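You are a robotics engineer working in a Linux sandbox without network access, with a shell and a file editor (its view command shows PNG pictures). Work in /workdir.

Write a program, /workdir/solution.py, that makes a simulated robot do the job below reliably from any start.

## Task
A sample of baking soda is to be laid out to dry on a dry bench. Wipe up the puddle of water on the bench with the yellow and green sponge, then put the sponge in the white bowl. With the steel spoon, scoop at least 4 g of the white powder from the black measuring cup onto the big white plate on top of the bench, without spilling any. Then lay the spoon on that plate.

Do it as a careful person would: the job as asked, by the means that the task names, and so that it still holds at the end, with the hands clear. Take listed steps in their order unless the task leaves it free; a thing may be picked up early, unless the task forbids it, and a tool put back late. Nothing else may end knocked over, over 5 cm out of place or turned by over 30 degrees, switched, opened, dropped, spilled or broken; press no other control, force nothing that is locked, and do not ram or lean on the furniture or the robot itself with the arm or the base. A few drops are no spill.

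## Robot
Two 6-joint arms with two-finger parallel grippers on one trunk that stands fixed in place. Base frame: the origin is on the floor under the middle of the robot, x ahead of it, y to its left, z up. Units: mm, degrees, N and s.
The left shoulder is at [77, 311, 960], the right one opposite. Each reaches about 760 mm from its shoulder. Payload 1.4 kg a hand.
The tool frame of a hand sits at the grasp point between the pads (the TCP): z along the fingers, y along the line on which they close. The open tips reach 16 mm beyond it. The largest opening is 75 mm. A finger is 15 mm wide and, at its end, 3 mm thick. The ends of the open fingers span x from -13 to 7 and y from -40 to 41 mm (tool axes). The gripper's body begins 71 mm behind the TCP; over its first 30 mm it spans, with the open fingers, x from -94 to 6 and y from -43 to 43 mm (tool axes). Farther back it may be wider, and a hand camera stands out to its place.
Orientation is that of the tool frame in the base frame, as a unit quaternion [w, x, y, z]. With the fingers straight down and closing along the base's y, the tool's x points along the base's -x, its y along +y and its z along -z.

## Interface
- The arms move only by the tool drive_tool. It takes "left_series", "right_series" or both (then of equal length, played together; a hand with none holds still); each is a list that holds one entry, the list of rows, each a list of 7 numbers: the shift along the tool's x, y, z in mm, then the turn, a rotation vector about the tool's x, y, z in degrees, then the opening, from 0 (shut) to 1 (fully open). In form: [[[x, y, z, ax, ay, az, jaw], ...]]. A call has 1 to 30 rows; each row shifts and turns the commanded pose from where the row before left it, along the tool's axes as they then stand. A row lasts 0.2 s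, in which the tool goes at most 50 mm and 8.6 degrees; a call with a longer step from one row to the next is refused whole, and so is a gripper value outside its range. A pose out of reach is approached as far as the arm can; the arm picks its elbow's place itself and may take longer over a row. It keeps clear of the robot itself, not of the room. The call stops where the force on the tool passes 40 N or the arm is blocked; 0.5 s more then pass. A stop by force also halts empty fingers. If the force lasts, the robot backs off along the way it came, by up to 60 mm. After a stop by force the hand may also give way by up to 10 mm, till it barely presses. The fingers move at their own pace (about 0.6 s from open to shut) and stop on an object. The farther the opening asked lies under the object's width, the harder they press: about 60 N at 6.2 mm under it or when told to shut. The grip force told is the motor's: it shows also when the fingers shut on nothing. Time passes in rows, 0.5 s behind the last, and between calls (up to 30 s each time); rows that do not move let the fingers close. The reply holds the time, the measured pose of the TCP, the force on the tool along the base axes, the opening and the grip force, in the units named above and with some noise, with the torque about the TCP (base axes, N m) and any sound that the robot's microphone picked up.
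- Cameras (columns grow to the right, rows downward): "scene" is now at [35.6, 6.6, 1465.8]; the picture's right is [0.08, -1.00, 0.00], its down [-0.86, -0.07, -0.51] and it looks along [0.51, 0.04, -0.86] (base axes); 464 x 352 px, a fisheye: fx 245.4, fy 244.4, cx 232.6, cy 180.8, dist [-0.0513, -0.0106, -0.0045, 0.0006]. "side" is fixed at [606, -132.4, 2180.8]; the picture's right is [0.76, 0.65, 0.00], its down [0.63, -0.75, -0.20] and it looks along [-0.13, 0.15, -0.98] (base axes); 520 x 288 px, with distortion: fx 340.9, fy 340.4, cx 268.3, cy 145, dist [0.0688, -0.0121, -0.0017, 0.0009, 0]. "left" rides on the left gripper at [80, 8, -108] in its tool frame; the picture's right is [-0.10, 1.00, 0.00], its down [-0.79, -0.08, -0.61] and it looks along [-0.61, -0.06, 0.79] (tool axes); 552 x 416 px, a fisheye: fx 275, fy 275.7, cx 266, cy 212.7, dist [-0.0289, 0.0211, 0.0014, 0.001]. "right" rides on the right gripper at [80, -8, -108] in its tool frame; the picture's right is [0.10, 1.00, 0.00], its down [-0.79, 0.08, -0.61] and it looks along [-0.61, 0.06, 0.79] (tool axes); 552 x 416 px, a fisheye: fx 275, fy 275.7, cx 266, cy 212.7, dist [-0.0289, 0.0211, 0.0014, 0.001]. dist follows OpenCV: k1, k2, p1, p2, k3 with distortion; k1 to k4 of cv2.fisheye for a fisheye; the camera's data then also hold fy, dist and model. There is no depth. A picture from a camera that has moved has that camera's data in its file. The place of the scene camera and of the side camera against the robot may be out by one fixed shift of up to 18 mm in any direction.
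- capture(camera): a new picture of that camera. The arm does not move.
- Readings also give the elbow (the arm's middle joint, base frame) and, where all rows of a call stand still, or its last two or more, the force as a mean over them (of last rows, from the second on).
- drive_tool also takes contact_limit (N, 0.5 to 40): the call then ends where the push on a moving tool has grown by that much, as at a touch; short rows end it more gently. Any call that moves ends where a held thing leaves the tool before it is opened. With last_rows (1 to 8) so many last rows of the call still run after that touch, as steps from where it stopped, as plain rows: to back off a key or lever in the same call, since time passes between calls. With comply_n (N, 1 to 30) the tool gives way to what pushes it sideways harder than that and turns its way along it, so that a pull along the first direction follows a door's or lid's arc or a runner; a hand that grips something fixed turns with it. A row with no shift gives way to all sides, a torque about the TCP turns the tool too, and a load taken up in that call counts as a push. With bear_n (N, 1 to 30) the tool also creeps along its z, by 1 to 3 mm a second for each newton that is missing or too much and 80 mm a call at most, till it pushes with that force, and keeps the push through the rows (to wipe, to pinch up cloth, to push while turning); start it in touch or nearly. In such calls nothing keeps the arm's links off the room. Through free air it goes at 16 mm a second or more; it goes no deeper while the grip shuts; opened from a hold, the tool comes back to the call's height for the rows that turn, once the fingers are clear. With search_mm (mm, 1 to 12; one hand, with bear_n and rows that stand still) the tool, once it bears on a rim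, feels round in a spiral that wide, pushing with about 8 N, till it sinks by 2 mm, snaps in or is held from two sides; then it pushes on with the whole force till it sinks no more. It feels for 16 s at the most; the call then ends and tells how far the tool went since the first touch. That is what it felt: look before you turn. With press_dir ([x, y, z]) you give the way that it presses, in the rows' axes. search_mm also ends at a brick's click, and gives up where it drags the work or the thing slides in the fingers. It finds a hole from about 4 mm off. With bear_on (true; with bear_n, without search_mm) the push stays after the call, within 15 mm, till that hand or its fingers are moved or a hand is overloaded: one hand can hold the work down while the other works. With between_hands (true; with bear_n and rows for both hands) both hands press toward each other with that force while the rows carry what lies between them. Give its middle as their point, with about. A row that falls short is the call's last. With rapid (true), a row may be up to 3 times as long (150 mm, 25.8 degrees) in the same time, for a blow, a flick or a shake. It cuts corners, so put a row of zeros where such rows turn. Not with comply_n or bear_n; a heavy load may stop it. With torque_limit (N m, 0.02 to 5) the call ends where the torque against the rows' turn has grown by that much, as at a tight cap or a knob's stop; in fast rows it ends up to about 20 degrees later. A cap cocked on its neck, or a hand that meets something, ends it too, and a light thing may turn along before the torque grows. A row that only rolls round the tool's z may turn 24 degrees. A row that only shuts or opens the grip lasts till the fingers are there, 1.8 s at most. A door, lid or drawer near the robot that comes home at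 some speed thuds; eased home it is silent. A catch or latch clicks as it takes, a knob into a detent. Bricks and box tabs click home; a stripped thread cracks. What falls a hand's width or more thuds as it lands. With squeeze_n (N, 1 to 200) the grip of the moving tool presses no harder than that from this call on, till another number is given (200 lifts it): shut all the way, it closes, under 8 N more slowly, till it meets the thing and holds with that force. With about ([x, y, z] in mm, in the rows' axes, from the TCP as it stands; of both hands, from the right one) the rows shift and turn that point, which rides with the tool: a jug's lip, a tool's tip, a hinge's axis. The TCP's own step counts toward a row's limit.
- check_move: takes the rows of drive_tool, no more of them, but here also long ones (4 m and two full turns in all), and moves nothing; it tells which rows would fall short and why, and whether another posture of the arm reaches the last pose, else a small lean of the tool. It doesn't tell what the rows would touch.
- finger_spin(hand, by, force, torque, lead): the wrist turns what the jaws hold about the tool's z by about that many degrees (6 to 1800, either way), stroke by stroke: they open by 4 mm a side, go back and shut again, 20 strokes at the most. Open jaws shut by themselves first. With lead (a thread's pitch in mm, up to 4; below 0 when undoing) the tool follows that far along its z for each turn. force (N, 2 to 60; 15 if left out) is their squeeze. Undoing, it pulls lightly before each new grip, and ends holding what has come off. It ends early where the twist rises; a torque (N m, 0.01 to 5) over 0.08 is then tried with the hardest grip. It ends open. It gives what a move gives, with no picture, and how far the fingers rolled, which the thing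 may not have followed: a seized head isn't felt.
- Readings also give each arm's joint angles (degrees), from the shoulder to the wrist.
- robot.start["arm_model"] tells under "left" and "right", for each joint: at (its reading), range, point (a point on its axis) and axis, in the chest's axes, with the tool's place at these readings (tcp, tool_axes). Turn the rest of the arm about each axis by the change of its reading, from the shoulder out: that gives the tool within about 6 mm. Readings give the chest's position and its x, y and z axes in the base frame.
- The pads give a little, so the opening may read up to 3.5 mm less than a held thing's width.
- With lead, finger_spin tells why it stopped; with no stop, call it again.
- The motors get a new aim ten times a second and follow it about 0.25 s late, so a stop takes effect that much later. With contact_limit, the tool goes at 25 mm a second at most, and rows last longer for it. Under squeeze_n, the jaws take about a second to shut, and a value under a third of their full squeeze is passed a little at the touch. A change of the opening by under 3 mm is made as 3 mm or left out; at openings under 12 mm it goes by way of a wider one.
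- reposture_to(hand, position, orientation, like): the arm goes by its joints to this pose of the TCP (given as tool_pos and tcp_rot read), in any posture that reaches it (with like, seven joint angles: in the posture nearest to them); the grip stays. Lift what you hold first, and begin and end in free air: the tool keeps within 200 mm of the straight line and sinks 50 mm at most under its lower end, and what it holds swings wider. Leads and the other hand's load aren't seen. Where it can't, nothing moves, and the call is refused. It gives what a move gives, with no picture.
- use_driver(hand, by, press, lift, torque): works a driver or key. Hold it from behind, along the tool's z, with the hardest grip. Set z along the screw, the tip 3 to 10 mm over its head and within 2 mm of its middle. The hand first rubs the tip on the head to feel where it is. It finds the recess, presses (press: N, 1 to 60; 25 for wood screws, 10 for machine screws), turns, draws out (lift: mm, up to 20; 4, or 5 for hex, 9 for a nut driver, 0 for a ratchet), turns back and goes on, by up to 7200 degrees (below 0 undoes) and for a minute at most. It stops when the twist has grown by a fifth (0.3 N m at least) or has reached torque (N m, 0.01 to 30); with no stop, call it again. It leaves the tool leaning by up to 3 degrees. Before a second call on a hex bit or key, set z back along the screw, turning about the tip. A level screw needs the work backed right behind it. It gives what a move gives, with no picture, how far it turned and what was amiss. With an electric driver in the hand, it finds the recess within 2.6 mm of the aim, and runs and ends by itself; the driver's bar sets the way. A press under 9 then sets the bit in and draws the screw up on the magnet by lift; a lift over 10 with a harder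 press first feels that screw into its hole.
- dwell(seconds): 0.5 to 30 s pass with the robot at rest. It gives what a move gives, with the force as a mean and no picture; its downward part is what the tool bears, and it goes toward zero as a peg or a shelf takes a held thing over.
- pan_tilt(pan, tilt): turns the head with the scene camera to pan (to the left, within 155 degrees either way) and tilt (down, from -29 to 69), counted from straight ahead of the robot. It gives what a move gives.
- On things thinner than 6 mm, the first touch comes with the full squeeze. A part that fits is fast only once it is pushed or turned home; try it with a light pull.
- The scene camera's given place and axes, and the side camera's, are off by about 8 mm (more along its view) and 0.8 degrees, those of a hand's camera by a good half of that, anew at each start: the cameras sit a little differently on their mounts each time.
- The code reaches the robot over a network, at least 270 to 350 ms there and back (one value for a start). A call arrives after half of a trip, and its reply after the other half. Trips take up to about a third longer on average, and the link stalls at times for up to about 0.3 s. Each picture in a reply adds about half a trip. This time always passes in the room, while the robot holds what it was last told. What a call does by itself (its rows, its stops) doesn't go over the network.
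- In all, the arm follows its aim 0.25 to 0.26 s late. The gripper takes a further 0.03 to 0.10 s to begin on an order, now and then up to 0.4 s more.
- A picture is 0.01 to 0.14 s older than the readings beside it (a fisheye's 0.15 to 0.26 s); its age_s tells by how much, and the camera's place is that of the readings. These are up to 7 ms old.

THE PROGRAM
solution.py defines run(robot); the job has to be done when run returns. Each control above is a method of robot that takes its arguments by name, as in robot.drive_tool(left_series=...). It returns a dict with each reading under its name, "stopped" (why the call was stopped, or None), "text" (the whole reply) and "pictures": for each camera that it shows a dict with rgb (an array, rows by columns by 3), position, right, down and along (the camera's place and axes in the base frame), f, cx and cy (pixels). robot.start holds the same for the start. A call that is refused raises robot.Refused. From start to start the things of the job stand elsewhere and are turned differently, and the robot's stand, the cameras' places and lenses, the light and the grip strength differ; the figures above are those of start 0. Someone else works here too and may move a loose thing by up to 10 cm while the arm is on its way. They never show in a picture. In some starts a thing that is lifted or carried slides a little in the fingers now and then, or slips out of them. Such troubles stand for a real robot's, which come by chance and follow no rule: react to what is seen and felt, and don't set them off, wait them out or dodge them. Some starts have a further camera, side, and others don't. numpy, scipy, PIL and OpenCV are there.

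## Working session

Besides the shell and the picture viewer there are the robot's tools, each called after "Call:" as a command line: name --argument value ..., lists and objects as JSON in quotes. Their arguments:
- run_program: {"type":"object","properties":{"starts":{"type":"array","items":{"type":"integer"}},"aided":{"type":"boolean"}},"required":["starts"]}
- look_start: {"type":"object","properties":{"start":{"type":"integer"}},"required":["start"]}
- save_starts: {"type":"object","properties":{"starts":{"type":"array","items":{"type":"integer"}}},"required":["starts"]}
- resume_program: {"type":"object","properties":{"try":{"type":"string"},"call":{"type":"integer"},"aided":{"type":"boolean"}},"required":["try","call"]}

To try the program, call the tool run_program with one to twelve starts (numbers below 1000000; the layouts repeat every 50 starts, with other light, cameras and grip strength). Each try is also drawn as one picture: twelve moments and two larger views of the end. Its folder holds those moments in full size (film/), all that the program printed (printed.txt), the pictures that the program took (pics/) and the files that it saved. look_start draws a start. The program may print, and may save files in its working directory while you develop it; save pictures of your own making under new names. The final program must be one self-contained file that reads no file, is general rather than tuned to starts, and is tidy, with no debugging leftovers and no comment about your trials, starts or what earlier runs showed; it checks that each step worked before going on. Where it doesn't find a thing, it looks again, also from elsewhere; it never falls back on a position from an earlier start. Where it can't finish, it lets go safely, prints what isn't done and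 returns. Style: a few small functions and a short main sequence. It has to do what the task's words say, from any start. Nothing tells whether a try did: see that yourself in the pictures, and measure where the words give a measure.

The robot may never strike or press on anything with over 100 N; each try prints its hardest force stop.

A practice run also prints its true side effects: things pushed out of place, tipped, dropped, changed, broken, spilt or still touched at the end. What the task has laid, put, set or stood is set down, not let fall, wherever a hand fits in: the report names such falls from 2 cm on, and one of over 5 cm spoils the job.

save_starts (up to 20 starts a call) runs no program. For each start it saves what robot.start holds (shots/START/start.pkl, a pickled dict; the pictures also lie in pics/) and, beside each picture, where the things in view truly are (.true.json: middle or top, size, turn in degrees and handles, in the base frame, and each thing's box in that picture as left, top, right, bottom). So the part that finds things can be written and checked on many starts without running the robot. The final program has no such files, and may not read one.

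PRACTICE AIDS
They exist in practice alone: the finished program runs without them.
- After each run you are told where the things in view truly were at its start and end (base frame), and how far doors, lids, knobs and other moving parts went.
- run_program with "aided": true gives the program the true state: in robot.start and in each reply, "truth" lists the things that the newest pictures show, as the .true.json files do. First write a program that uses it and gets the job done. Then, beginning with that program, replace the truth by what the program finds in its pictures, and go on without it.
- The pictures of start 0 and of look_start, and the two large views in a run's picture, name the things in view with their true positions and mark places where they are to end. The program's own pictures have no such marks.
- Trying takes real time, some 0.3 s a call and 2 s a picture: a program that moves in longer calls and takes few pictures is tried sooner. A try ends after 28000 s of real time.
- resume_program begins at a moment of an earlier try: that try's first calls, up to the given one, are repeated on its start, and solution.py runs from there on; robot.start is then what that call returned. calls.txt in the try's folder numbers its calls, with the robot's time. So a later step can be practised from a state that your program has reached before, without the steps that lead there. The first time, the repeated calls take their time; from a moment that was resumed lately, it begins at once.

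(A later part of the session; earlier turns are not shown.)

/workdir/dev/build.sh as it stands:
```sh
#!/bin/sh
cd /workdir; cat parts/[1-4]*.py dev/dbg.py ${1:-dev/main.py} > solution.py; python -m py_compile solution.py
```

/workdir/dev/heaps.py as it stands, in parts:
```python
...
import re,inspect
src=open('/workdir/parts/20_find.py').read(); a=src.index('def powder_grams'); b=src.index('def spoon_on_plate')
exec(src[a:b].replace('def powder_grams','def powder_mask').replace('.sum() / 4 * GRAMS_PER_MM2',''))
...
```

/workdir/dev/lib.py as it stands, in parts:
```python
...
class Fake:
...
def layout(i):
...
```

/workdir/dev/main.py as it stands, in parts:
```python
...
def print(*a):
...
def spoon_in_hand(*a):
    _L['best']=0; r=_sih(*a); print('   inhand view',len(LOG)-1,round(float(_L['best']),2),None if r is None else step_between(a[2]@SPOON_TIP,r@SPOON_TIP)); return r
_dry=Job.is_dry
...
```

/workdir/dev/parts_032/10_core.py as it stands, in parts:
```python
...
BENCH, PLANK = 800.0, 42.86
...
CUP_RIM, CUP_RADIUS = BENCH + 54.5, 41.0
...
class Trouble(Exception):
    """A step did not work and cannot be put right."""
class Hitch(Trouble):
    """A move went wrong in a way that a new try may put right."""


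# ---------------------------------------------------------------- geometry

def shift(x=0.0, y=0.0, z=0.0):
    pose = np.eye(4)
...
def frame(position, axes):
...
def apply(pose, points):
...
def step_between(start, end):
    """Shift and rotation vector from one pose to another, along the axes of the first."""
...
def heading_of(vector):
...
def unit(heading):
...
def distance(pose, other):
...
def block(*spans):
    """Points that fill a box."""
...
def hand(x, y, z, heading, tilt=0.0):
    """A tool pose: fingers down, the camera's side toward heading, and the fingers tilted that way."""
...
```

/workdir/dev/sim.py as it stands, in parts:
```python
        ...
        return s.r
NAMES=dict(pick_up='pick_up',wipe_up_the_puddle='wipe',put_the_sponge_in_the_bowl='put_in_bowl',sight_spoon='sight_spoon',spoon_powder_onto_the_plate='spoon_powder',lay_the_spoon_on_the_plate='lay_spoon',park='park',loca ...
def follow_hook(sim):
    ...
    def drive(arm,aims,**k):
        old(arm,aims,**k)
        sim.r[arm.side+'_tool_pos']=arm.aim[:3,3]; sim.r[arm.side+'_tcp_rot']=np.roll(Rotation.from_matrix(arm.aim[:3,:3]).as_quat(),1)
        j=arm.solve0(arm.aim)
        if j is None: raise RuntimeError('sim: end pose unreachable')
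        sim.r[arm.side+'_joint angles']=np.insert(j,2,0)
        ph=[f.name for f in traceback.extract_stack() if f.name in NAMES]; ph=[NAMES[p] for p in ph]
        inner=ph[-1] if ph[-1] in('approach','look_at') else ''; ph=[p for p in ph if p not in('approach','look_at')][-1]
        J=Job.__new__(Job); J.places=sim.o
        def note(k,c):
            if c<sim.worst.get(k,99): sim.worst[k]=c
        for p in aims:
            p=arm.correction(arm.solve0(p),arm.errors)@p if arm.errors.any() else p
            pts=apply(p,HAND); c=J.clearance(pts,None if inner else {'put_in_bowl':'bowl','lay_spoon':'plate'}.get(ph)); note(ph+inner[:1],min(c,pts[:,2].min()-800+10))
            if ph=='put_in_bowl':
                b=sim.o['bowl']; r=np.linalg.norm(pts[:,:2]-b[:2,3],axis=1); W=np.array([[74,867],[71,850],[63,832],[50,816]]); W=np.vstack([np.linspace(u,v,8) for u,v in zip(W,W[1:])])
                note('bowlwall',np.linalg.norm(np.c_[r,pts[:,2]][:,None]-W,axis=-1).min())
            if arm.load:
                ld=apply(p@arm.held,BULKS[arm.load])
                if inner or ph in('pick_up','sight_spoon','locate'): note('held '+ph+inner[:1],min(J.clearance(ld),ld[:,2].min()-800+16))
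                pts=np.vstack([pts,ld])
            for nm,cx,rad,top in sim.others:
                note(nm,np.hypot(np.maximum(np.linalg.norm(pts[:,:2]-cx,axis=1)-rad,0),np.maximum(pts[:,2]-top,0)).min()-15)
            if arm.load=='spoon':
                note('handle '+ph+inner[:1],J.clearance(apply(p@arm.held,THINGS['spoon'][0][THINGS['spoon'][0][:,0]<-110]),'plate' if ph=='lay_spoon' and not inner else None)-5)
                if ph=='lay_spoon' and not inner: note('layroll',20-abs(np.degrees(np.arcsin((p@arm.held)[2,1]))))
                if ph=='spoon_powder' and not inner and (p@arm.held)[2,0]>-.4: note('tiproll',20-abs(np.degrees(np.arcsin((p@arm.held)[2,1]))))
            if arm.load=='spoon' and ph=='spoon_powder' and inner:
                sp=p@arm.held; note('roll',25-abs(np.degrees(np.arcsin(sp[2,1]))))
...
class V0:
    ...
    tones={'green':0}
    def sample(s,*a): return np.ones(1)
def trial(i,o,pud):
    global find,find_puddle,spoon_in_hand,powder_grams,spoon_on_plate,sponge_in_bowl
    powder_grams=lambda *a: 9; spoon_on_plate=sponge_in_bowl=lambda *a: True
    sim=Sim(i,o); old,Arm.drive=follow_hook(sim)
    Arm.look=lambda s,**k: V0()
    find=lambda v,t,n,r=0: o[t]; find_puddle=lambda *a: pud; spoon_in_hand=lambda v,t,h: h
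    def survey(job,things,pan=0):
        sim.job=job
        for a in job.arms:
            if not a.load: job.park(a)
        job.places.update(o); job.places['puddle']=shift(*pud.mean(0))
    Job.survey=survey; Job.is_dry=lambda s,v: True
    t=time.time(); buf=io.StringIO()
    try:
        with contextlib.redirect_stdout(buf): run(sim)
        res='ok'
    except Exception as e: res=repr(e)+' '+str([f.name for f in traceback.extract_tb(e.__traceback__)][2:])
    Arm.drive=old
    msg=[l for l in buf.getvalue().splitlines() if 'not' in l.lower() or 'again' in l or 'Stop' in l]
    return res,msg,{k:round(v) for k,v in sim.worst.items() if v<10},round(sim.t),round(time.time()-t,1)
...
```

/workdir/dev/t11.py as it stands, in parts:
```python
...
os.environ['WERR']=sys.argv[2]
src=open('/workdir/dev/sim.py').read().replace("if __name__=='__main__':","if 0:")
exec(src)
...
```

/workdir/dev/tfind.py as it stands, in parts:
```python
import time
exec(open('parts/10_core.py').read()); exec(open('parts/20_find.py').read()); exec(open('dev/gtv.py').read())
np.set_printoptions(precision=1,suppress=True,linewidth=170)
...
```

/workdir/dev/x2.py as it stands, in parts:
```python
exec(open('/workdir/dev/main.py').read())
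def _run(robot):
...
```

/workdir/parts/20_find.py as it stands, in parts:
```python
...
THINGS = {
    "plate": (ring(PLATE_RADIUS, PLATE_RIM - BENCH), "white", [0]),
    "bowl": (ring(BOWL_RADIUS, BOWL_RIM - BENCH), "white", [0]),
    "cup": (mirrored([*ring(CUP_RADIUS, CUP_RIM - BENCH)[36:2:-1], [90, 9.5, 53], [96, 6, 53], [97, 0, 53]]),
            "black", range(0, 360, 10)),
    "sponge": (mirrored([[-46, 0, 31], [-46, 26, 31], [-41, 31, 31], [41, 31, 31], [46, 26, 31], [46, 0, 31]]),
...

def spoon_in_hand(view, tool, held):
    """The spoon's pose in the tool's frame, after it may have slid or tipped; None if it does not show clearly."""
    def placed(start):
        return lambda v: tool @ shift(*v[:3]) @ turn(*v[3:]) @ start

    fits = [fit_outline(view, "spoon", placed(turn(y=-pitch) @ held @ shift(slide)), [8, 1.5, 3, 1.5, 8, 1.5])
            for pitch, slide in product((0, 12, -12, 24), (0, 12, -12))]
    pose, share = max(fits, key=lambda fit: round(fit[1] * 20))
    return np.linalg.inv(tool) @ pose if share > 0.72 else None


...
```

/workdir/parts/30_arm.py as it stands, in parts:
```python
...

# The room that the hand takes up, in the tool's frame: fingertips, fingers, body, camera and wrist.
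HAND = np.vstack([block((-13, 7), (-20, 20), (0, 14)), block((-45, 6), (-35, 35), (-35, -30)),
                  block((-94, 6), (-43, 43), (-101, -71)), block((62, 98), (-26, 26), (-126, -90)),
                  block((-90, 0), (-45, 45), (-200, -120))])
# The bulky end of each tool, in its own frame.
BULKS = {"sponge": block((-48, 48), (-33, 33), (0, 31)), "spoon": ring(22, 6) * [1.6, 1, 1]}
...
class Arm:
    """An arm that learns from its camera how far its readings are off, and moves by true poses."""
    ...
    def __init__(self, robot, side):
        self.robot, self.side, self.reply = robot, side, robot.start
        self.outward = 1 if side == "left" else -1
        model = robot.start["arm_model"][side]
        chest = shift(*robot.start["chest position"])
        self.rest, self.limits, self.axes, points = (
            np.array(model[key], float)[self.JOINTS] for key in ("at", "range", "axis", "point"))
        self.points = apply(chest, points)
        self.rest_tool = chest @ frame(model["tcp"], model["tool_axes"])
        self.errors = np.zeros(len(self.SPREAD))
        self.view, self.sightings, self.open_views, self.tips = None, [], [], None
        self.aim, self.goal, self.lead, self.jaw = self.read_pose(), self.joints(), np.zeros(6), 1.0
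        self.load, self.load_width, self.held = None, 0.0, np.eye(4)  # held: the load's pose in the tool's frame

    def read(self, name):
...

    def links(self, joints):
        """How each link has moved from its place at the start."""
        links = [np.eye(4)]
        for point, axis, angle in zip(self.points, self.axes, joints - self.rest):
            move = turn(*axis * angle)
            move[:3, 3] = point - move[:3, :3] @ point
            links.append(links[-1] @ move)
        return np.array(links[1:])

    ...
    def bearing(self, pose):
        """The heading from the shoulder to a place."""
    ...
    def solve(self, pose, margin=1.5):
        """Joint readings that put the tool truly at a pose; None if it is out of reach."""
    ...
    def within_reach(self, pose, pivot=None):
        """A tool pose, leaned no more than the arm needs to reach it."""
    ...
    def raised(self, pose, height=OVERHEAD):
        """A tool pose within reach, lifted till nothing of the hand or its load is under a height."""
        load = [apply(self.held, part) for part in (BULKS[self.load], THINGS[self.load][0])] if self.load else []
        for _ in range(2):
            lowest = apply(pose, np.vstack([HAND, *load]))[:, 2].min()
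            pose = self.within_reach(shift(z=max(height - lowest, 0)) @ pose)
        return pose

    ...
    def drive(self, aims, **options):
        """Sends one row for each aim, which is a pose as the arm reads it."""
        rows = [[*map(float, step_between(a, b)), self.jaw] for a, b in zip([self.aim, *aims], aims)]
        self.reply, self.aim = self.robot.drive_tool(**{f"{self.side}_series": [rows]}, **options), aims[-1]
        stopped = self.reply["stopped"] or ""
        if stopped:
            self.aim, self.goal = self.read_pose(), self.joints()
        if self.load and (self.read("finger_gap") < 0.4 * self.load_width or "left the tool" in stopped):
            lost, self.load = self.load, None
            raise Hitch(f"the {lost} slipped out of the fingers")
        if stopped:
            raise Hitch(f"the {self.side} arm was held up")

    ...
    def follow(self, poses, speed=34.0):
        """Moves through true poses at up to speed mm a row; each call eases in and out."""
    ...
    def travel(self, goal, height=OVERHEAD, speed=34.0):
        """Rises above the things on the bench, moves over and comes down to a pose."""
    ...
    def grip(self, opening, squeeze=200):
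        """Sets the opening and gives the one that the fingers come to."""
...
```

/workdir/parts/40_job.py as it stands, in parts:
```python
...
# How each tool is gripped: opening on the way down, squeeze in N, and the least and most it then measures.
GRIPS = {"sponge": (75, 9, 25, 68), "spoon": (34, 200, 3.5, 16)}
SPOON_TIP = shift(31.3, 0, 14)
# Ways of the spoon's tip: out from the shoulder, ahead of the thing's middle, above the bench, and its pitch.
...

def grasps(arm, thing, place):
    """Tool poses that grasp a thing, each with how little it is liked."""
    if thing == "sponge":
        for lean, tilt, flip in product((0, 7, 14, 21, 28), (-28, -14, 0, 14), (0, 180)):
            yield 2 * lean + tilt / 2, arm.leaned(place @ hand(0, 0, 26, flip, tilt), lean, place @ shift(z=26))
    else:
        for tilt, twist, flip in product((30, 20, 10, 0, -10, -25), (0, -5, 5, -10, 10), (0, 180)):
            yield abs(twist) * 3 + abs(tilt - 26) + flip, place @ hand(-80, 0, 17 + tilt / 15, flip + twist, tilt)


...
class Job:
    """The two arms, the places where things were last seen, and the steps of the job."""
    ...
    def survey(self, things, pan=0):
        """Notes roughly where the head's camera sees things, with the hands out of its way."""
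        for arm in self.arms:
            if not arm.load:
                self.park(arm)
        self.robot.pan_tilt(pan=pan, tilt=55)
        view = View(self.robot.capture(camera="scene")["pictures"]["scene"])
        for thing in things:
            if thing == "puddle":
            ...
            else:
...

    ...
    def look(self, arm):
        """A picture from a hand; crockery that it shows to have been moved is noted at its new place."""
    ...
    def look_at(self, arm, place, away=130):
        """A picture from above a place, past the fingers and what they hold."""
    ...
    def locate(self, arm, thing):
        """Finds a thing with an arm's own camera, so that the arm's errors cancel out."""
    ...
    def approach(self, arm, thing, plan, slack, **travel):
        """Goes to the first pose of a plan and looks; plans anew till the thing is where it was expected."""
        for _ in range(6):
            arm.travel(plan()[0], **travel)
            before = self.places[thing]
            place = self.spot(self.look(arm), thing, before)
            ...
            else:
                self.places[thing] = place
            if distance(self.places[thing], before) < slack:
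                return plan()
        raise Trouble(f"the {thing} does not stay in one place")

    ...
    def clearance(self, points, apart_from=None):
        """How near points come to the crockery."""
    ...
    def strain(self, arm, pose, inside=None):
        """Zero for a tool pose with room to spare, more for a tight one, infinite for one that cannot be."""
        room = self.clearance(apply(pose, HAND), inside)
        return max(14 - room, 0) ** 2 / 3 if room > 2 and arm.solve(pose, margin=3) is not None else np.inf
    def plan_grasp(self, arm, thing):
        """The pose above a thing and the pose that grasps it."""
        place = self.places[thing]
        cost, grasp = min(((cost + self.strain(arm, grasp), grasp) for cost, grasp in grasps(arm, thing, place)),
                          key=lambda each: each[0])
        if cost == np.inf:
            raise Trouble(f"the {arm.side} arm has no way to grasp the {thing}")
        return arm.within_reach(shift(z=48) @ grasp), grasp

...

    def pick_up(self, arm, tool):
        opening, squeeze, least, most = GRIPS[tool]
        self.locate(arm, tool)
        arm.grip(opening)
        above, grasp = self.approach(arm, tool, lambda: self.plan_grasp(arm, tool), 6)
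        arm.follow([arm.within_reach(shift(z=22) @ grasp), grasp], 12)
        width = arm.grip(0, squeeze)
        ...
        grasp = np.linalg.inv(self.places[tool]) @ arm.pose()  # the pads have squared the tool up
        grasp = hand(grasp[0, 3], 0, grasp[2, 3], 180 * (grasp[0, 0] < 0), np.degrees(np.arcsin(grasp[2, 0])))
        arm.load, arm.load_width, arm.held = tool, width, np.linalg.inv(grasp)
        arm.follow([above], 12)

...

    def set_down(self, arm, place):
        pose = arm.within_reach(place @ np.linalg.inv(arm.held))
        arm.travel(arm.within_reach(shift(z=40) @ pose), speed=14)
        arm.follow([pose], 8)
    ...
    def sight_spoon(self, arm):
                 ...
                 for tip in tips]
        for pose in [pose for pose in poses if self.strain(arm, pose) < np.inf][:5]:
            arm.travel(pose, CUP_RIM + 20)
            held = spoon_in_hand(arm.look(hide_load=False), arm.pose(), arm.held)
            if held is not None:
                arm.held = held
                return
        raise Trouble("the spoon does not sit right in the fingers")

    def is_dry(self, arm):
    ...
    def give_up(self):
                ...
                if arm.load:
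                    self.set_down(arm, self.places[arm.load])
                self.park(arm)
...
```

```bash
cd /workdir; cp -r parts dev/parts_034; cat > dev/edit35.py <<'E'
import re
def sub(f,a,b):
    s=open(f).read(); assert s.count(a)==1,(f,a,s.count(a)); open(f,'w').write(s.replace(a,b))
C,F,A,J=['/workdir/parts/'+n for n in ('10_core.py','20_find.py','30_arm.py','40_job.py')]
sub(C,'''    """A move went wrong in a way that a new try may put right."""
''','''    """A move went wrong in a way that a new try may put right."""


class Cramped(Hitch):
    """A tool lies where the fingers cannot get round it."""
''')
sub(A,'''# The room that the hand takes up, in the tool's frame: fingertips, fingers, body, camera and wrist.
HAND = np.vstack([block((-13, 7), (-20, 20), (0, 14)), block((-45, 6), (-35, 35), (-35, -30)),
                  block((-94, 6), (-43, 43), (-101, -71)), block((62, 98), (-26, 26), (-126, -90)),
                  block((-90, 0), (-45, 45), (-200, -120))])
''','''# The room that the hand takes up, in the tool's frame: body, camera and wrist; and a tapering finger when shut.
HAND = np.vstack([block((-94, 6), (-43, 43), (-101, -71)), block((62, 98), (-26, 26), (-126, -90)),
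                  block((-90, 0), (-45, 45), (-200, -120))])
FINGER = np.array([(x, 3 + back / 3, 16 - back) for back in range(0, 73, 8)
                   for x in np.linspace(-13 - 0.67 * back, 7, 4)])
''')
sub(A,'''        self.load, self.load_width, self.held = None, 0.0, np.eye(4)  # held: the load's pose in the tool's frame
''','''        self.load, self.held = None, np.eye(4)  # held: the load's pose in the tool's frame
        self.load_width, self.askew = 0.0, False
''')
sub(A,'''    def links(self, joints):''','''    def bulk(self):
        """Points of the hand as it is now opened, in the tool's frame."""
        finger = FINGER + [0, self.read("finger_gap") / 2, 0]
        return np.vstack([HAND, finger, finger * [1, -1, 1]])

    def links(self, joints):''')
sub(A,"np.vstack([HAND, *load])","np.vstack([self.bulk(), *load])")
sub(A,'''        stopped = self.reply["stopped"] or ""
''','''        stopped, gap = self.reply["stopped"] or "", self.read("finger_gap")
''')
sub(A,'''        if self.load and (self.read("finger_gap") < 0.4 * self.load_width or "left the tool" in stopped):
            lost, self.load = self.load, None
            raise Hitch(f"the {lost} slipped out of the fingers")
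''','''        if self.load and (gap < 0.8 or "left the tool" in stopped):
            lost, self.load = self.load, None
            raise Hitch(f"the {lost} slipped out of the fingers")
        if self.load and gap < 0.45 * self.load_width and not self.askew:
            self.askew = True
            raise Hitch(f"the {self.load} twisted in the fingers")
''')
sub(F,'''    """The spoon's pose in the tool's frame, after it may have slid or tipped; None if it does not show clearly."""''',
'''    """The spoon's pose in the tool's frame, after it may have slid or tipped, and how clearly it shows (0 to 1)."""''')
sub(F,"return np.linalg.inv(tool) @ pose if share > 0.72 else None","return np.linalg.inv(tool) @ pose, share")
sub(J,'''SPOON_TIP = shift''','''# How high the TCP is over the bench when the shut fingertips bear on a tool that lies there.
PRESSING = {"sponge": 38, "spoon": 13}
SPOON_TIP = shift''')
sub(J,'''        for tilt, twist, flip in product((30, 20, 10, 0, -10, -25), (0, -5, 5, -10, 10), (0, 180)):
            yield abs(twist) * 3 + abs(tilt - 26) + flip, place @ hand(-80, 0, 17 + tilt / 15, flip + twist, tilt)
''','''        for tilt, twist in product((30, 20, 10, 0, -10, -25), (0, -5, 5, -10, 10)):
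            yield abs(twist) * 3 + abs(tilt - 26), place @ hand(-80, 0, 17 + tilt / 15, twist, tilt)
''')
sub(J,'''            if distance(self.places[thing], before) < slack:
                return plan()
''','''            path = plan()
            if distance(self.places[thing], before) < slack:
                if abs(step_between(arm.pose(), path[0])[3:]).max() > 25:
                    arm.travel(path[0], **travel)
                return path
''')
sub(J,'''        for _ in range(6):
            arm.travel(plan()[0], **travel)
            before''','''        path = plan()
        for _ in range(6):
            arm.travel(path[0], **travel)
            before''')
sub(J,"self.clearance(apply(pose, HAND), inside)","self.clearance(apply(pose, arm.bulk()), inside)")
sub(J,'''        if cost == np.inf:
            raise Trouble(f"the {arm.side} arm has no way to grasp the {thing}")
''','''        if cost == np.inf or self.clearance(apply(place, THINGS[thing][0]) + [0, 0, -BENCH]) < 3:
            raise Cramped(f"the {thing} lay where it could not be grasped")
''')
sub(J,'''    def pick_up(self, arm, tool):
        opening, squeeze, least, most = GRIPS[tool]
        self.locate(arm, tool)
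        arm.grip(opening)
        above, grasp = self.approach(arm, tool, lambda: self.plan_grasp(arm, tool), 6)
''','''    def draw_clear(self, arm, tool):
        """Drags a tool away from the crockery and onto bare wood, under the shut fingertips."""
        place = self.places[tool]
        view = self.look_at(arm, place)

        def worth(way):
            outline = apply(way @ place, THINGS[tool][0] * [1, 1, 0])
            return min(self.clearance(outline), 40) + 60 * view.sample(outline[None], view.wood * view.clear).mean()

        way = max((shift(*40 * unit(angle)) for angle in range(0, 360, 20)), key=worth)
        arm.grip(0)
        presses = [hand(*place[:2, 3], BENCH + PRESSING[tool], arm.bearing(place) + 180 + twist, tilt)
                   for tilt in (0, -15) for twist in (0, 30, -30, 60, -60, 90, -90)]
        press = min(presses, key=lambda pose: self.strain(arm, pose) + self.strain(arm, way @ pose))
        arm.travel(shift(z=30) @ press)
        arm.follow([press], 8)
        arm.follow([way @ press, shift(z=30) @ way @ press], 6)
        self.places[tool] = way @ place

    def pick_up(self, arm, tool):
        opening, squeeze, least, most = GRIPS[tool]
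        self.locate(arm, tool)
        arm.grip(opening)
        try:
            above, grasp = self.approach(arm, tool, lambda: self.plan_grasp(arm, tool), 6)
        except Cramped:
            self.draw_clear(arm, tool)
            raise
''')
sub(J,'''        grasp = hand(grasp[0, 3], 0, grasp[2, 3], 180 * (grasp[0, 0] < 0), np.degrees(np.arcsin(grasp[2, 0])))
        arm.load, arm.load_width, arm.held = tool, width, np.linalg.inv(grasp)
''','''        grasp = hand(grasp[0, 3], 0, grasp[2, 3], 180 * (grasp[0, 0] < 0), np.degrees(np.arcsin(grasp[2, 0])))
        arm.load, arm.load_width, arm.held, arm.askew = tool, width, np.linalg.inv(grasp), False
''')
sub(J,'''    def set_down(self, arm, place):
        pose = arm.within_reach(place @ np.linalg.inv(arm.held))
''','''    def put_back(self, arm):
        pose = arm.within_reach(self.places[arm.load] @ np.linalg.inv(arm.held))
''')
sub(J,'''        for pose in [pose for pose in poses if self.strain(arm, pose) < np.inf][:5]:
            arm.travel(pose, CUP_RIM + 20)
            held = spoon_in_hand(arm.look(hide_load=False), arm.pose(), arm.held)
            if held is not None:
                arm.held = held
                return
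        raise Trouble("the spoon does not sit right in the fingers")
''','''        fits = [(arm.held, 0.0)]
        for pose in [pose for pose in poses if self.strain(arm, pose) < np.inf][:5]:
            arm.travel(pose, CUP_RIM + 20)
            fits.append(spoon_in_hand(arm.look(hide_load=False), arm.pose(), arm.held))
            if fits[-1][1] > 0.83:
                break
        held, share = max(fits, key=lambda fit: fit[1])
        arm.askew = share < 0.7 or abs(held[1, 2]) > 0.28 or apply(np.linalg.inv(held), [0, 0, 0])[0] > -66
        if arm.askew:
            raise Hitch("the spoon did not sit right in the fingers")
        arm.held = held
''')
sub(J,'''                if not arm.load:
                    if used''','''                if arm.load and arm.askew:
                    self.put_back(arm)
                if not arm.load:
                    if used''')
sub(J,"self.set_down(arm, self.places[arm.load])","self.put_back(arm)")
sub('/workdir/dev/dbg.py' if 'def spoon_in_hand' in open('/workdir/dev/dbg.py').read() else '/workdir/dev/main.py',"None if r is None else step_between(a[2]@SPOON_TIP,r@SPOON_TIP)","step_between(a[2]@SPOON_TIP,r[0]@SPOON_TIP),'along',round(np.linalg.inv(r[0])[0,3])")
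S='/workdir/dev/sim.py'
sub(S,"spoon_in_hand=lambda v,t,h: h","spoon_in_hand=lambda v,t,h: (h,1.)")
sub(S,"pts=apply(p,HAND)","pts=apply(p,arm.bulk())")
sub(S,"set_down='set_down'","put_back='set_down',draw_clear='draw'")
sub(S,"    def sample(s,*a): return np.ones(1)","    wood=clear=1\n    def sample(s,*a): return np.ones(1)")
E
python3 dev/edit35.py && (python3 dev/sim.py "range(0,25)" > out/s1.txt & python3 dev/sim.py "range(25,50)" > out/s2.txt; wait); cat out/s1.txt out/s2.txt | cut -c1-200
```

```text
0 [382. 155.] ok [] {'pick_up': 9} 292 7.2
1 [326. 234.] ok [] {'pick_up': 9} 288 7.1
2 [308. 201.] ok [] {'pick_up': 9} 289 7.2
3 [364. 194.] ok [] {'pick_up': 9} 288 8.0
4 [335. 263.] ok [] {'pick_up': 9, 'spoon_powder': 10} 289 7.5
5 [433. 196.] ok [] {'pick_up': 9} 286 8.1
6 [365. 247.] ok [] {'pick_up': 9} 286 7.6
7 [362. 191.] ok [] {'pick_up': 9} 288 6.7
8 [327. 207.] ok [] {'pick_up': 9} 283 6.4
9 [426. 130.] ok [] {'pick_up': 9, 'bowlwall': 8} 287 6.9
10 [388. 189.] ok [] {'pick_up': 9, 'spoon_powder': 10} 289 7.1
11 [431. 207.] ok [] {'pick_up': 9} 286 7.0
12 [430. 195.] ok [] {'handle spoon_powder': 9, 'tiproll': 0} 312 7.7
13 [432. 262.] ok [] {'pick_up': 9, 'tiproll': 4} 301 8.2
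14 [382. 157.] ok [] {'pick_up': 9} 297 7.3
15 [389. 258.] ok [] {'pick_up': 9} 283 7.0
16 [390. 147.] ok [] {'pick_up': 9} 293 7.2
17 [330. 192.] ok [] {'pick_up': 9} 284 6.8
18 [367. 192.] ok [] {'pick_up': 9} 297 7.4
19 [329. 146.] ok [] {'pick_up': 9} 299 6.3
20 [327. 136.] ok [] {'pick_up': 9} 289 6.2
21 [323. 208.] ok [] {'pick_up': 9} 293 6.8
22 [371. 208.] ok [] {'pick_up': 9} 295 7.9
23 [430. 201.] ok [] {'pick_up': 9} 299 8.4
24 [431. 186.] ok [] {'pick_up': 9} 287 7.9
25 [387. 237.] ok [] {'pick_up': 9} 288 7.5
26 [384. 198.] ok [] {'pick_up': 9} 288 6.9
27 [318. 199.] ok [] {'pick_up': 9} 290 7.0
28 [337. 149.] ok [] {'pick_up': 9} 288 6.9
29 [430. 242.] ok [] {'pick_up': 9, 'spoon_powder': 10, 'tiproll': 10} 289 8.4
30 [435. 191.] ok [] {'pick_up': 9, 'tiproll': 10} 295 7.8
31 [416. 188.] ok [] {'pick_up': 9, 'spoon_powder': 10} 290 7.6
32 [365. 189.] ok [] {'pick_up': 9} 292 6.6
33 [357. 248.] ok [] {'pick_up': 9} 293 6.7
34 [384. 250.] ok [] {'pick_up': 9} 285 6.6
35 [419. 228.] ok [] {'tiproll': -5, 'layroll': 6} 292 7.4
36 [317. 207.] ok [] {'pick_up': 9} 291 6.2
37 [378. 190.] ok [] {'pick_up': 9} 288 7.3
38 [387. 196.] ok [] {'pick_up': 10} 288 6.6
39 [398. 200.] ok [] {'pick_up': 9} 294 7.9
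40 [424. 197.] ok [] {'pick_up': 10, 'tiproll': 5} 296 7.4
41 [430. 195.] ok [] {'pick_up': 9} 291 7.7
42 [339. 145.] ok [] {'pick_up': 9} 289 6.4
43 [375. 199.] ok [] {'pick_up': 9} 284 7.4
44 [343. 189.] ok [] {'pick_up': 9} 286 6.6
45 [321. 260.] ok [] {'pick_up': 9} 288 6.7
46 [352. 141.] ok [] {'pick_up': 9} 295 6.7
47 [325. 189.] ok [] {'pick_up': 9} 283 6.8
48 [365. 219.] ok [] {'pick_up': 9} 293 7.3
49 [338. 149.] ok [] {'pick_up': 9} 289 6.8
```

```bash
cd /workdir; cat > dev/ed.py <<'E'
def sub(f,a,b):
    s=open(f).read(); assert s.count(a)==1,(f,a,s.count(a)); open(f,'w').write(s.replace(a,b))
C,F,A,J=['/workdir/parts/'+n for n in ('10_core.py','20_find.py','30_arm.py','40_job.py')]
E
cat > dev/e.py <<'E'
exec(open('/workdir/dev/ed.py').read())
sub(J,"self.clearance(apply(place, THINGS[thing][0]) + [0, 0, -BENCH])","self.clearance(footprint(thing, place))")
sub(J,"outline = apply(way @ place, THINGS[tool][0] * [1, 1, 0])","outline = footprint(tool, way @ place)")
sub(J,'''def grasps(arm''','''def footprint(thing, place):
    return apply(place, THINGS[thing][0] * [1, 1, 0])


def grasps(arm''')
E
python3 dev/e.py; cat > dev/t31.py <<'E'
exec(open('/workdir/dev/lib.py').read())
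rng=np.random.default_rng(0)
for tool,side,gap in (('spoon','right',34),('sponge','left',75)):
    n=0; bad=[]; reach=[]; unsolved=[]
    for i in range(50):
        o=layout(i); a=Arm(Fake(i),side); a.reply=dict(a.reply); a.reply[side+'_finger_gap']=gap
        J=Job.__new__(Job); 
        edge=o['spoon'][0,3]-45 if o['spoon'][0,3]>250 else 215
        for k in range(8):
            J.places=dict(o); p=shift(*rng.uniform(50,100)*unit(rng.uniform(0,360)))@o[tool]; J.places[tool]=p
            if J.clearance(footprint(tool,p))<=0 or footprint(tool,p)[:,0].min()<edge-20: continue
            n+=1
            try: J.plan_grasp(a,tool)
            except Cramped:
                J2=Job.__new__(Job); J2.places={tool:p}
                try: J2.plan_grasp(a,tool); bad.append(round(J.clearance(footprint(tool,p))))
                except Cramped: reach.append((i,p[:2,3].round().tolist(),round(heading_of(p[:3,0]))))
    print(tool,n,'cramped',len(bad),sorted(bad),'reach',reach)
E
python3 dev/t31.py
```

```text
spoon 177 cramped 31 [0, 0, 0, 0, 1, 1, 2, 2, 2, 3, 3, 5, 6, 7, 8, 8, 10, 11, 11, 12, 12, 14, 14, 14, 15, 17, 18, 18, 19, 20, 21] reach [(2, [248.0, 8.0], 84), (2, [242.0, 7.0], 84), (2, [235.0, 5.0], 84), (15, [278.0, 98.0], 94), (31, [389.0, 14.0], 75)]
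sponge 323 cramped 14 [0, 1, 1, 1, 1, 2, 2, 3, 5, 6, 8, 9, 10, 11] reach []
```

```bash
cd /workdir; cat > dev/e.py <<'E'
exec(open('/workdir/dev/ed.py').read())
sub(J,'''def grasps(arm, thing, place):
    """Tool poses that grasp a thing, each with how little it is liked."""''','''def grasps(arm, thing, place, room):
    """Tool poses that grasp a thing, each with how little it is liked; with room, the pads may swing it round."""''')
sub(J,'''        for tilt, twist in product((30, 20, 10, 0, -10, -25), (0, -5, 5, -10, 10)):
            yield abs(twist) * 3 + abs(tilt - 26), place @ hand(-80, 0, 17 + tilt / 15, twist, tilt)
''','''        for tilt, twist in product((30, 20, 10, 0, -10, -25), range(-25, 26, 5)):
            if abs(twist) < room / 2:
                yield abs(twist) * 3 + abs(tilt - 26), place @ hand(-80, 0, 17 + tilt / 15, twist, tilt)
''')
s=open(J).read()
a=s.index('        cost, grasp = min(((cost + self.strain'); b=s.index('        return arm.within_reach(shift(z=48)')
s=s[:a]+'''        room = self.clearance(footprint(thing, place))
        options = [(cost + self.strain(arm, grasp), grasp) for cost, grasp in grasps(arm, thing, place, room)]
        cost, grasp = min(options, key=lambda option: option[0], default=(np.inf, None))
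        if cost == np.inf or room < 3:
            raise Cramped(f"the {thing} lay where it could not be grasped")
'''+s[b:]
open(J,'w').write(s)
E
python3 dev/e.py; python3 dev/t31.py; cat > dev/t32.py <<'E'
exec(open('/workdir/dev/lib.py').read())
for i in range(50):
    o=layout(i); a=Arm(Fake(i),'right'); a.reply=dict(a.reply); a.reply['right_finger_gap']=34
    J=Job.__new__(Job); J.places=o; g=np.linalg.inv(o['spoon'])@J.plan_grasp(a,'spoon')[1]
    print(f"{i}:{J.clearance(footprint('spoon',o['spoon'])):.0f},{heading_of(g[:3,0]):.0f},{np.degrees(np.arcsin(g[2,0])):.0f}",end=' ')
E
python3 dev/t32.py
```

```text
spoon 177 cramped 32 [0, 0, 0, 0, 1, 1, 2, 2, 2, 3, 3, 5, 6, 7, 8, 8, 10, 11, 11, 12, 12, 14, 14, 14, 15, 17, 18, 18, 19, 20, 21, 29] reach []
sponge 323 cramped 14 [0, 1, 1, 1, 1, 2, 2, 3, 5, 6, 8, 9, 10, 11] reach []
0:49,0,30 1:52,0,30 2:43,0,30 3:61,0,30 4:66,0,30 5:50,0,30 6:28,0,20 7:75,0,30 8:85,0,30 9:53,0,20 10:72,0,30 11:62,0,30 12:25,0,0 13:57,0,20 14:49,0,30 15:55,5,30 16:55,0,20 17:49,0,30 18:63,0,30 19:44,0,30 20:45,0,20 21:69,0,30 22:61,0,30 23:82,0,30 24:49,0,30 25:49,0,30 26:34,0,20 27:69,0,30 28:42,0,30 29:73,0,30 30:51,0,20 31:27,0,30 32:49,0,30 33:48,0,20 34:40,0,20 35:42,-0,0 36:84,0,30 37:72,0,30 38:30,0,10 39:58,0,30 40:30,0,10 41:60,0,30 42:49,0,30 43:35,0,30 44:72,0,30 45:44,0,30 46:49,0,30 47:38,0,30 48:49,0,30 49:87,0,30 
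```

```bash
cd /workdir; sed 's#/workdir/parts/#/workdir/dev/parts_034/#' dev/lib.py > /tmp/lib_old.py; cat > dev/t33.py <<'E'
exec(open('/tmp/lib_old.py').read())
FINGER = np.array([(x, 3 + back / 3, 16 - back) for back in range(0, 73, 8) for x in np.linspace(-13 - 0.67 * back, 7, 4)])
for i in (6,9,12,13,26,31,35,38,40,43):
    o=layout(i); a=Arm(Fake(i),'right')
    J=Job.__new__(Job); J.places=o; G=J.plan_grasp(a,'spoon')[1]; g=np.linalg.inv(o['spoon'])@G
    f=FINGER+[0,17,0]; f=np.vstack([f,f*[1,-1,1]])
    print(i,o['spoon'][:2,3],f"{heading_of(g[:3,0]):.0f},{np.degrees(np.arcsin(g[2,0])):.0f}",J.clearance(apply(G,f)),[round(J.clearance(apply(o['spoon']@hand(-80,0,17+t/15,0,t),f))) for t in (30,20,10,0)],[a.solve(o['spoon']@hand(-80,0,17+t/15,0,t),3) is not None for t in (30,20,10,0)])
E
python3 dev/t33.py
```

```text
6 [ 319.8 -148.4] 0,20 14.137833201358973 [5, 14, 22, 27] [False, True, True, True]
9 [ 361.1 -140. ] 0,20 26.172496325172457 [24, 26, 28, 29] [False, True, True, True]
12 [ 404. -181.] 0,10 7.712223402539261 [0, 4, 8, 12] [True, True, True, True]
13 [382.5 -93.8] 0,20 29.617247444571632 [28, 30, 31, 33] [False, True, True, True]
26 [ 341.9 -162. ] 0,20 8.724402369555095 [4, 9, 13, 16] [True, True, True, True]
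31 [396.3 -83.1] 0,30 47.80643590263208 [48, 49, 49, 51] [True, False, False, False]
35 [380.7 -27.9] -0,0 21.867067783634635 [23, 23, 23, 22] [False, False, False, True]
38 [ 326.1 -149.2] 0,10 11.542997751495486 [2, 7, 12, 15] [True, True, True, True]
40 [ 390.7 -171.9] 0,10 12.276802670104676 [2, 8, 12, 15] [True, True, True, True]
43 [354.4 -89.2] 0,30 61.90489027910009 [62, 62, 63, 65] [True, True, True, True]
```

```bash
cd /workdir; sed -i 's/"spoon": (34, 200, 3.5, 16)/"spoon": (30, 200, 3.5, 16)/' parts/40_job.py; sed -i 's/=34$/=30/' dev/t32.py; python3 dev/t32.py; dev/build.sh; python3 -c "import ast;ast.parse(open('solution.py').read())"; ls resume.json
```

```text
0:49,0,30 1:52,0,30 2:43,0,30 3:61,0,30 4:66,0,30 5:50,0,30 6:28,0,20 7:75,0,30 8:85,0,30 9:53,0,20 10:72,0,30 11:62,0,30 12:25,0,10 13:57,0,20 14:49,0,30 15:55,5,30 16:55,0,20 17:49,0,30 18:63,0,30 19:44,0,30 20:45,0,20 21:69,0,30 22:61,0,30 23:82,0,30 24:49,0,30 25:49,0,30 26:34,0,20 27:69,0,30 28:42,0,30 29:73,0,30 30:51,0,20 31:27,0,30 32:49,0,30 33:48,0,20 34:40,0,20 35:42,-0,0 36:84,0,30 37:72,0,30 38:30,0,20 39:58,0,30 40:30,0,20 41:60,0,30 42:49,0,30 43:35,0,30 44:72,0,30 45:44,0,30 46:49,0,30 47:38,0,30 48:49,0,30 49:87,0,30 ls: cannot access 'resume.json': No such file or directory
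```

Call:
run_program --starts '[42,45,47,48,49,12,26,38]'

```text
start 42: the program ran to its end; ended at 598 s after 206 calls; force stops 0; side effects: none; picture: runs/035_start42/film.png
truly, at the start (base frame, mm): sponge middle [450.0, 203.0, 816.0]; used cereal bowl middle [624.0, 154.0, 834.0], turned -178.0 degrees; spoon middle [280.0, -150.0, 809.0], turned -90.0 degrees; measuring cup middle [381.0, -314.0, 828.0], turned -9.0 degrees; dinner plate middle [470.0, -70.0, 812.0], turned -90.0 degrees; cutlery basket middle [396.0, 746.0, 833.0], turned 0.0 degrees
truly, at the end (base frame, mm): sponge middle [627.0, 153.0, 841.0]; used cereal bowl middle [624.0, 154.0, 834.0], turned -178.0 degrees; spoon middle [445.0, -122.0, 823.0], turned 109.0 degrees; measuring cup middle [381.0, -314.0, 828.0], turned -9.0 degrees; dinner plate middle [470.0, -70.0, 812.0], turned -90.0 degrees; used mug middle [350.0, -718.0, 847.0], turned -90.0 degrees; right bench drawer middle [440.0, -513.0, 674.0], slid to 0.0 (shut 0.0, open 420.0); cutlery basket middle [396.0, 746.0, 833.0], turned 0.0 degrees
truly, parts that move: right bench drawer slides from 0 (shut) to 420 (open) mm: 0 at the start, 0 to 0 on the way, 0 at the end; left bench drawer slides from 0 (shut) to 420 (open) mm: 0 at the start, 0 to 0 on the way, 0 at the end; spray bottle trigger turns from 0 (shut) to 20 (open) degrees: -0 at the start, -0 to -0 on the way, -0 at the end; kitchen scale tare button slides from 0 (shut) to 2 (open) mm: -0 at the start, -0 to -0 on the way, -0 at the end
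About 3 g of powder are on the plate.
About 5 g of powder are on the plate.
About 7 g of powder are on the plate.
About 8 g of powder are on the plate.
Stopping, as the work with the spoon has not come out right.
Not done: spoon powder onto the plate

start 45: the program ran to its end; ended at 313 s after 121 calls; force stops 0; side effects: none; picture: runs/035_start45/film.png
truly, at the start (base frame, mm): sponge middle [439.0, 340.0, 816.0]; used cereal bowl middle [626.0, 249.0, 834.0], turned -93.0 degrees; spoon middle [280.0, -50.0, 809.0], turned -90.0 degrees; measuring cup middle [307.0, -222.0, 828.0], turned -160.0 degrees; dinner plate middle [465.0, -10.0, 812.0], turned -2.0 degrees; cutlery basket middle [396.0, 846.0, 833.0], turned 0.0 degrees
truly, at the end (base frame, mm): sponge middle [629.0, 247.0, 841.0]; used cereal bowl middle [626.0, 249.0, 834.0], turned -93.0 degrees; spoon middle [447.0, -55.0, 822.0], turned 123.0 degrees; measuring cup middle [307.0, -222.0, 828.0], turned -160.0 degrees; dinner plate middle [465.0, -10.0, 812.0], turned -2.0 degrees; used mug middle [350.0, -618.0, 847.0], turned -90.0 degrees; right bench drawer middle [440.0, -413.0, 674.0], slid to 0.0 (shut 0.0, open 420.0); left bench drawer middle [441.0, 232.0, 674.0], slid to 0.0 (shut 0.0, open 420.0)
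truly, parts that move: left bench drawer slides from 0 (shut) to 420 (open) mm: 0 at the start, 0 to 0 on the way, 0 at the end; right bench drawer slides from 0 (shut) to 420 (open) mm: 0 at the start, 0 to 0 on the way, 0 at the end; spray bottle trigger turns from 0 (shut) to 20 (open) degrees: -0 at the start, -0 to -0 on the way, -0 at the end; kitchen scale tare button slides from 0 (shut) to 2 (open) mm: -0 at the start, -0 to -0 on the way, -0 at the end
About 10 g of powder are on the plate.
The job is done.

start 47: the program ran to its end; ended at 315 s after 120 calls; force stops 0; side effects: none; picture: runs/035_start47/film.png
truly, at the start (base frame, mm): sponge middle [436.0, 313.0, 816.0]; used cereal bowl middle [620.0, 180.0, 834.0], turned -90.0 degrees; spoon middle [286.0, -138.0, 809.0], turned 91.0 degrees; measuring cup middle [417.0, -258.0, 828.0], turned -53.0 degrees; dinner plate middle [470.0, -20.0, 812.0], turned -90.0 degrees; cutlery basket middle [396.0, 796.0, 833.0], turned 0.0 degrees
truly, at the end (base frame, mm): sponge middle [624.0, 179.0, 841.0]; used cereal bowl middle [620.0, 180.0, 834.0], turned -90.0 degrees; spoon middle [451.0, -68.0, 823.0], turned 121.0 degrees; measuring cup middle [417.0, -258.0, 828.0], turned -53.0 degrees; dinner plate middle [470.0, -20.0, 812.0], turned -90.0 degrees; used mug middle [350.0, -668.0, 847.0], turned -90.0 degrees; right bench drawer middle [440.0, -463.0, 674.0], slid to 0.0 (shut 0.0, open 420.0)
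truly, parts that move: right bench drawer slides from 0 (shut) to 420 (open) mm: 0 at the start, 0 to 0 on the way, 0 at the end; left bench drawer slides from 0 (shut) to 420 (open) mm: 0 at the start, 0 to 0 on the way, 0 at the end; spray bottle trigger turns from 0 (shut) to 20 (open) degrees: -0 at the start, -0 to -0 on the way, -0 at the end; kitchen scale tare button slides from 0 (shut) to 2 (open) mm: -0 at the start, -0 to -0 on the way, -0 at the end
About 10 g of powder are on the plate.
The job is done.

start 48: the program ran to its end; ended at 309 s after 118 calls; force stops 0; side effects: none; picture: runs/035_start48/film.png
truly, at the start (base frame, mm): sponge middle [500.0, 364.0, 816.0]; used cereal bowl middle [670.0, 180.0, 834.0], turned -90.0 degrees; spoon middle [330.0, -100.0, 809.0], turned -90.0 degrees; measuring cup middle [468.0, -281.0, 828.0], turned -17.0 degrees; dinner plate middle [520.0, -20.0, 812.0], turned -90.0 degrees; cutlery basket middle [446.0, 796.0, 833.0], turned 0.0 degrees
truly, at the end (base frame, mm): sponge middle [674.0, 178.0, 841.0]; used cereal bowl middle [670.0, 180.0, 834.0], turned -90.0 degrees; spoon middle [496.0, -73.0, 823.0], turned 112.0 degrees; measuring cup middle [468.0, -281.0, 828.0], turned -17.0 degrees; dinner plate middle [520.0, -20.0, 812.0], turned -90.0 degrees; used mug middle [400.0, -668.0, 847.0], turned -90.0 degrees; right bench drawer middle [490.0, -463.0, 674.0], slid to 0.0 (shut 0.0, open 420.0)
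truly, parts that move: right bench drawer slides from 0 (shut) to 420 (open) mm: 0 at the start, 0 to 0 on the way, 0 at the end; left bench drawer slides from 0 (shut) to 420 (open) mm: 0 at the start, 0 to 0 on the way, 0 at the end; spray bottle trigger turns from 0 (shut) to 20 (open) degrees: -0 at the start, -0 to -0 on the way, -0 at the end; detergent flap release slides from 0 (shut) to 3 (open) mm: -0 at the start, -0 to -0 on the way, -0 at the end; kitchen scale tare button slides from 0 (shut) to 2 (open) mm: -0 at the start, -0 to -0 on the way, -0 at the end
About 11 g of powder are on the plate.
The job is done.

start 49: the program ran to its end; ended at 316 s after 118 calls; force stops 0; side effects: none; picture: runs/035_start49/film.png
truly, at the start (base frame, mm): sponge middle [424.0, 272.0, 816.0]; used cereal bowl middle [588.0, 250.0, 834.0], turned 13.0 degrees; spoon middle [260.0, -187.0, 809.0], turned -79.0 degrees; measuring cup middle [463.0, -324.0, 828.0], turned 0.0 degrees; dinner plate middle [470.0, -70.0, 812.0], turned -90.0 degrees; cutlery basket middle [396.0, 746.0, 833.0], turned 0.0 degrees
truly, at the end (base frame, mm): sponge middle [588.0, 249.0, 841.0]; used cereal bowl middle [588.0, 250.0, 834.0], turned 13.0 degrees; spoon middle [450.0, -120.0, 823.0], turned 115.0 degrees; measuring cup middle [463.0, -323.0, 828.0], turned 0.0 degrees; dinner plate middle [470.0, -70.0, 812.0], turned -90.0 degrees; used mug middle [350.0, -718.0, 847.0], turned -90.0 degrees; right bench drawer middle [440.0, -513.0, 674.0], slid to 0.0 (shut 0.0, open 420.0); cutlery basket middle [396.0, 746.0, 833.0], turned 0.0 degrees
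truly, parts that move: right bench drawer slides from 0 (shut) to 420 (open) mm: 0 at the start, 0 to 0 on the way, 0 at the end; left bench drawer slides from 0 (shut) to 420 (open) mm: 0 at the start, 0 to 0 on the way, 0 at the end; spray bottle trigger turns from 0 (shut) to 20 (open) degrees: -0 at the start, -0 to -0 on the way, -0 at the end; kitchen scale tare button slides from 0 (shut) to 2 (open) mm: -0 at the start, -0 to -0 on the way, -0 at the end
About 15 g of powder are on the plate.
The job is done.

start 12: the program ran to its end; ended at 331 s after 128 calls; force stops 0; side effects: none; picture: runs/035_start12/film.png
truly, at the start (base frame, mm): sponge middle [503.0, 320.0, 816.0]; used cereal bowl middle [720.0, 180.0, 834.0], turned -90.0 degrees; spoon middle [404.0, -118.0, 809.0], turned -90.0 degrees; measuring cup middle [577.0, -264.0, 828.0], turned -76.0 degrees; dinner plate middle [570.0, -20.0, 812.0], turned -90.0 degrees; left bench drawer middle [540.0, 182.0, 674.0], slid to 0.0 (shut 0.0, open 420.0)
truly, at the end (base frame, mm): sponge middle [742.0, 176.0, 850.0]; used cereal bowl middle [720.0, 180.0, 834.0], turned -90.0 degrees; spoon middle [539.0, -69.0, 823.0], turned 99.0 degrees; measuring cup middle [577.0, -264.0, 828.0], turned -76.0 degrees; dinner plate middle [570.0, -20.0, 812.0], turned -90.0 degrees; used mug middle [450.0, -668.0, 847.0], turned -90.0 degrees; right bench drawer middle [540.0, -463.0, 674.0], slid to 0.0 (shut 0.0, open 420.0)
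truly, parts that move: left bench drawer slides from 0 (shut) to 420 (open) mm: 0 at the start, 0 to 0 on the way, 0 at the end; right bench drawer slides from 0 (shut) to 420 (open) mm: 0 at the start, 0 to 0 on the way, 0 at the end; spray bottle trigger turns from 0 (shut) to 20 (open) degrees: -0 at the start, -0 to -0 on the way, -0 at the end; kitchen scale tare button slides from 0 (shut) to 2 (open) mm: -0 at the start, -0 to -0 on the way, -0 at the end
About 18 g of powder are on the plate.
The job is done.

start 26: the program ran to its end; ended at 313 s after 117 calls; force stops 0; side effects: none; picture: runs/035_start26/film.png
truly, at the start (base frame, mm): sponge middle [480.0, 296.0, 816.0]; used cereal bowl middle [700.0, 294.0, 834.0], turned -92.0 degrees; spoon middle [343.0, -99.0, 809.0], turned -91.0 degrees; measuring cup middle [385.0, -285.0, 828.0], turned -93.0 degrees; dinner plate middle [520.0, -20.0, 812.0], turned -90.0 degrees; cutlery basket middle [446.0, 796.0, 833.0], turned 0.0 degrees
truly, at the end (base frame, mm): sponge middle [708.0, 293.0, 842.0]; used cereal bowl middle [700.0, 294.0, 834.0], turned -92.0 degrees; spoon middle [495.0, -70.0, 823.0], turned 111.0 degrees; measuring cup middle [385.0, -285.0, 828.0], turned -93.0 degrees; dinner plate middle [520.0, -20.0, 812.0], turned -90.0 degrees; used mug middle [400.0, -668.0, 847.0], turned -90.0 degrees; right bench drawer middle [490.0, -463.0, 674.0], slid to 0.0 (shut 0.0, open 420.0)
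truly, parts that move: right bench drawer slides from 0 (shut) to 420 (open) mm: 0 at the start, 0 to 0 on the way, 0 at the end; left bench drawer slides from 0 (shut) to 420 (open) mm: 0 at the start, 0 to 0 on the way, 0 at the end; spray bottle trigger turns from 0 (shut) to 20 (open) degrees: -0 at the start, -0 to -0 on the way, -0 at the end; kitchen scale tare button slides from 0 (shut) to 2 (open) mm: -0 at the start, -0 to -0 on the way, -0 at the end
About 14 g of powder are on the plate.
The job is done.

start 38: the program ran to its end; ended at 424 s after 148 calls; force stops 0; side effects: none; picture: runs/035_start38/film.png
truly, at the start (base frame, mm): sponge middle [510.0, 263.0, 816.0]; used cereal bowl middle [670.0, 180.0, 834.0], turned -90.0 degrees; spoon middle [336.0, -87.0, 809.0], turned -99.0 degrees; measuring cup middle [442.0, -281.0, 828.0], turned -58.0 degrees; dinner plate middle [520.0, -20.0, 812.0], turned -90.0 degrees; cutlery basket middle [446.0, 796.0, 833.0], turned 0.0 degrees
truly, at the end (base frame, mm): sponge middle [678.0, 178.0, 843.0]; used cereal bowl middle [670.0, 180.0, 834.0], turned -90.0 degrees; spoon middle [490.0, -68.0, 823.0], turned 104.0 degrees; measuring cup middle [442.0, -281.0, 828.0], turned -58.0 degrees; dinner plate middle [520.0, -20.0, 812.0], turned -90.0 degrees; used mug middle [400.0, -668.0, 847.0], turned -90.0 degrees; right bench drawer middle [490.0, -463.0, 674.0], slid to 0.0 (shut 0.0, open 420.0)
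truly, parts that move: right bench drawer slides from 0 (shut) to 420 (open) mm: 0 at the start, 0 to 0 on the way, 0 at the end; left bench drawer slides from 0 (shut) to 420 (open) mm: 0 at the start, 0 to 0 on the way, 0 at the end; spray bottle trigger turns from 0 (shut) to 20 (open) degrees: -0 at the start, -0 to -0 on the way, -0 at the end; kitchen scale tare button slides from 0 (shut) to 2 (open) mm: -0 at the start, -0 to -0 on the way, -0 at the end
About 7 g of powder are on the plate.
About 20 g of powder are on the plate.
The job is done.
```

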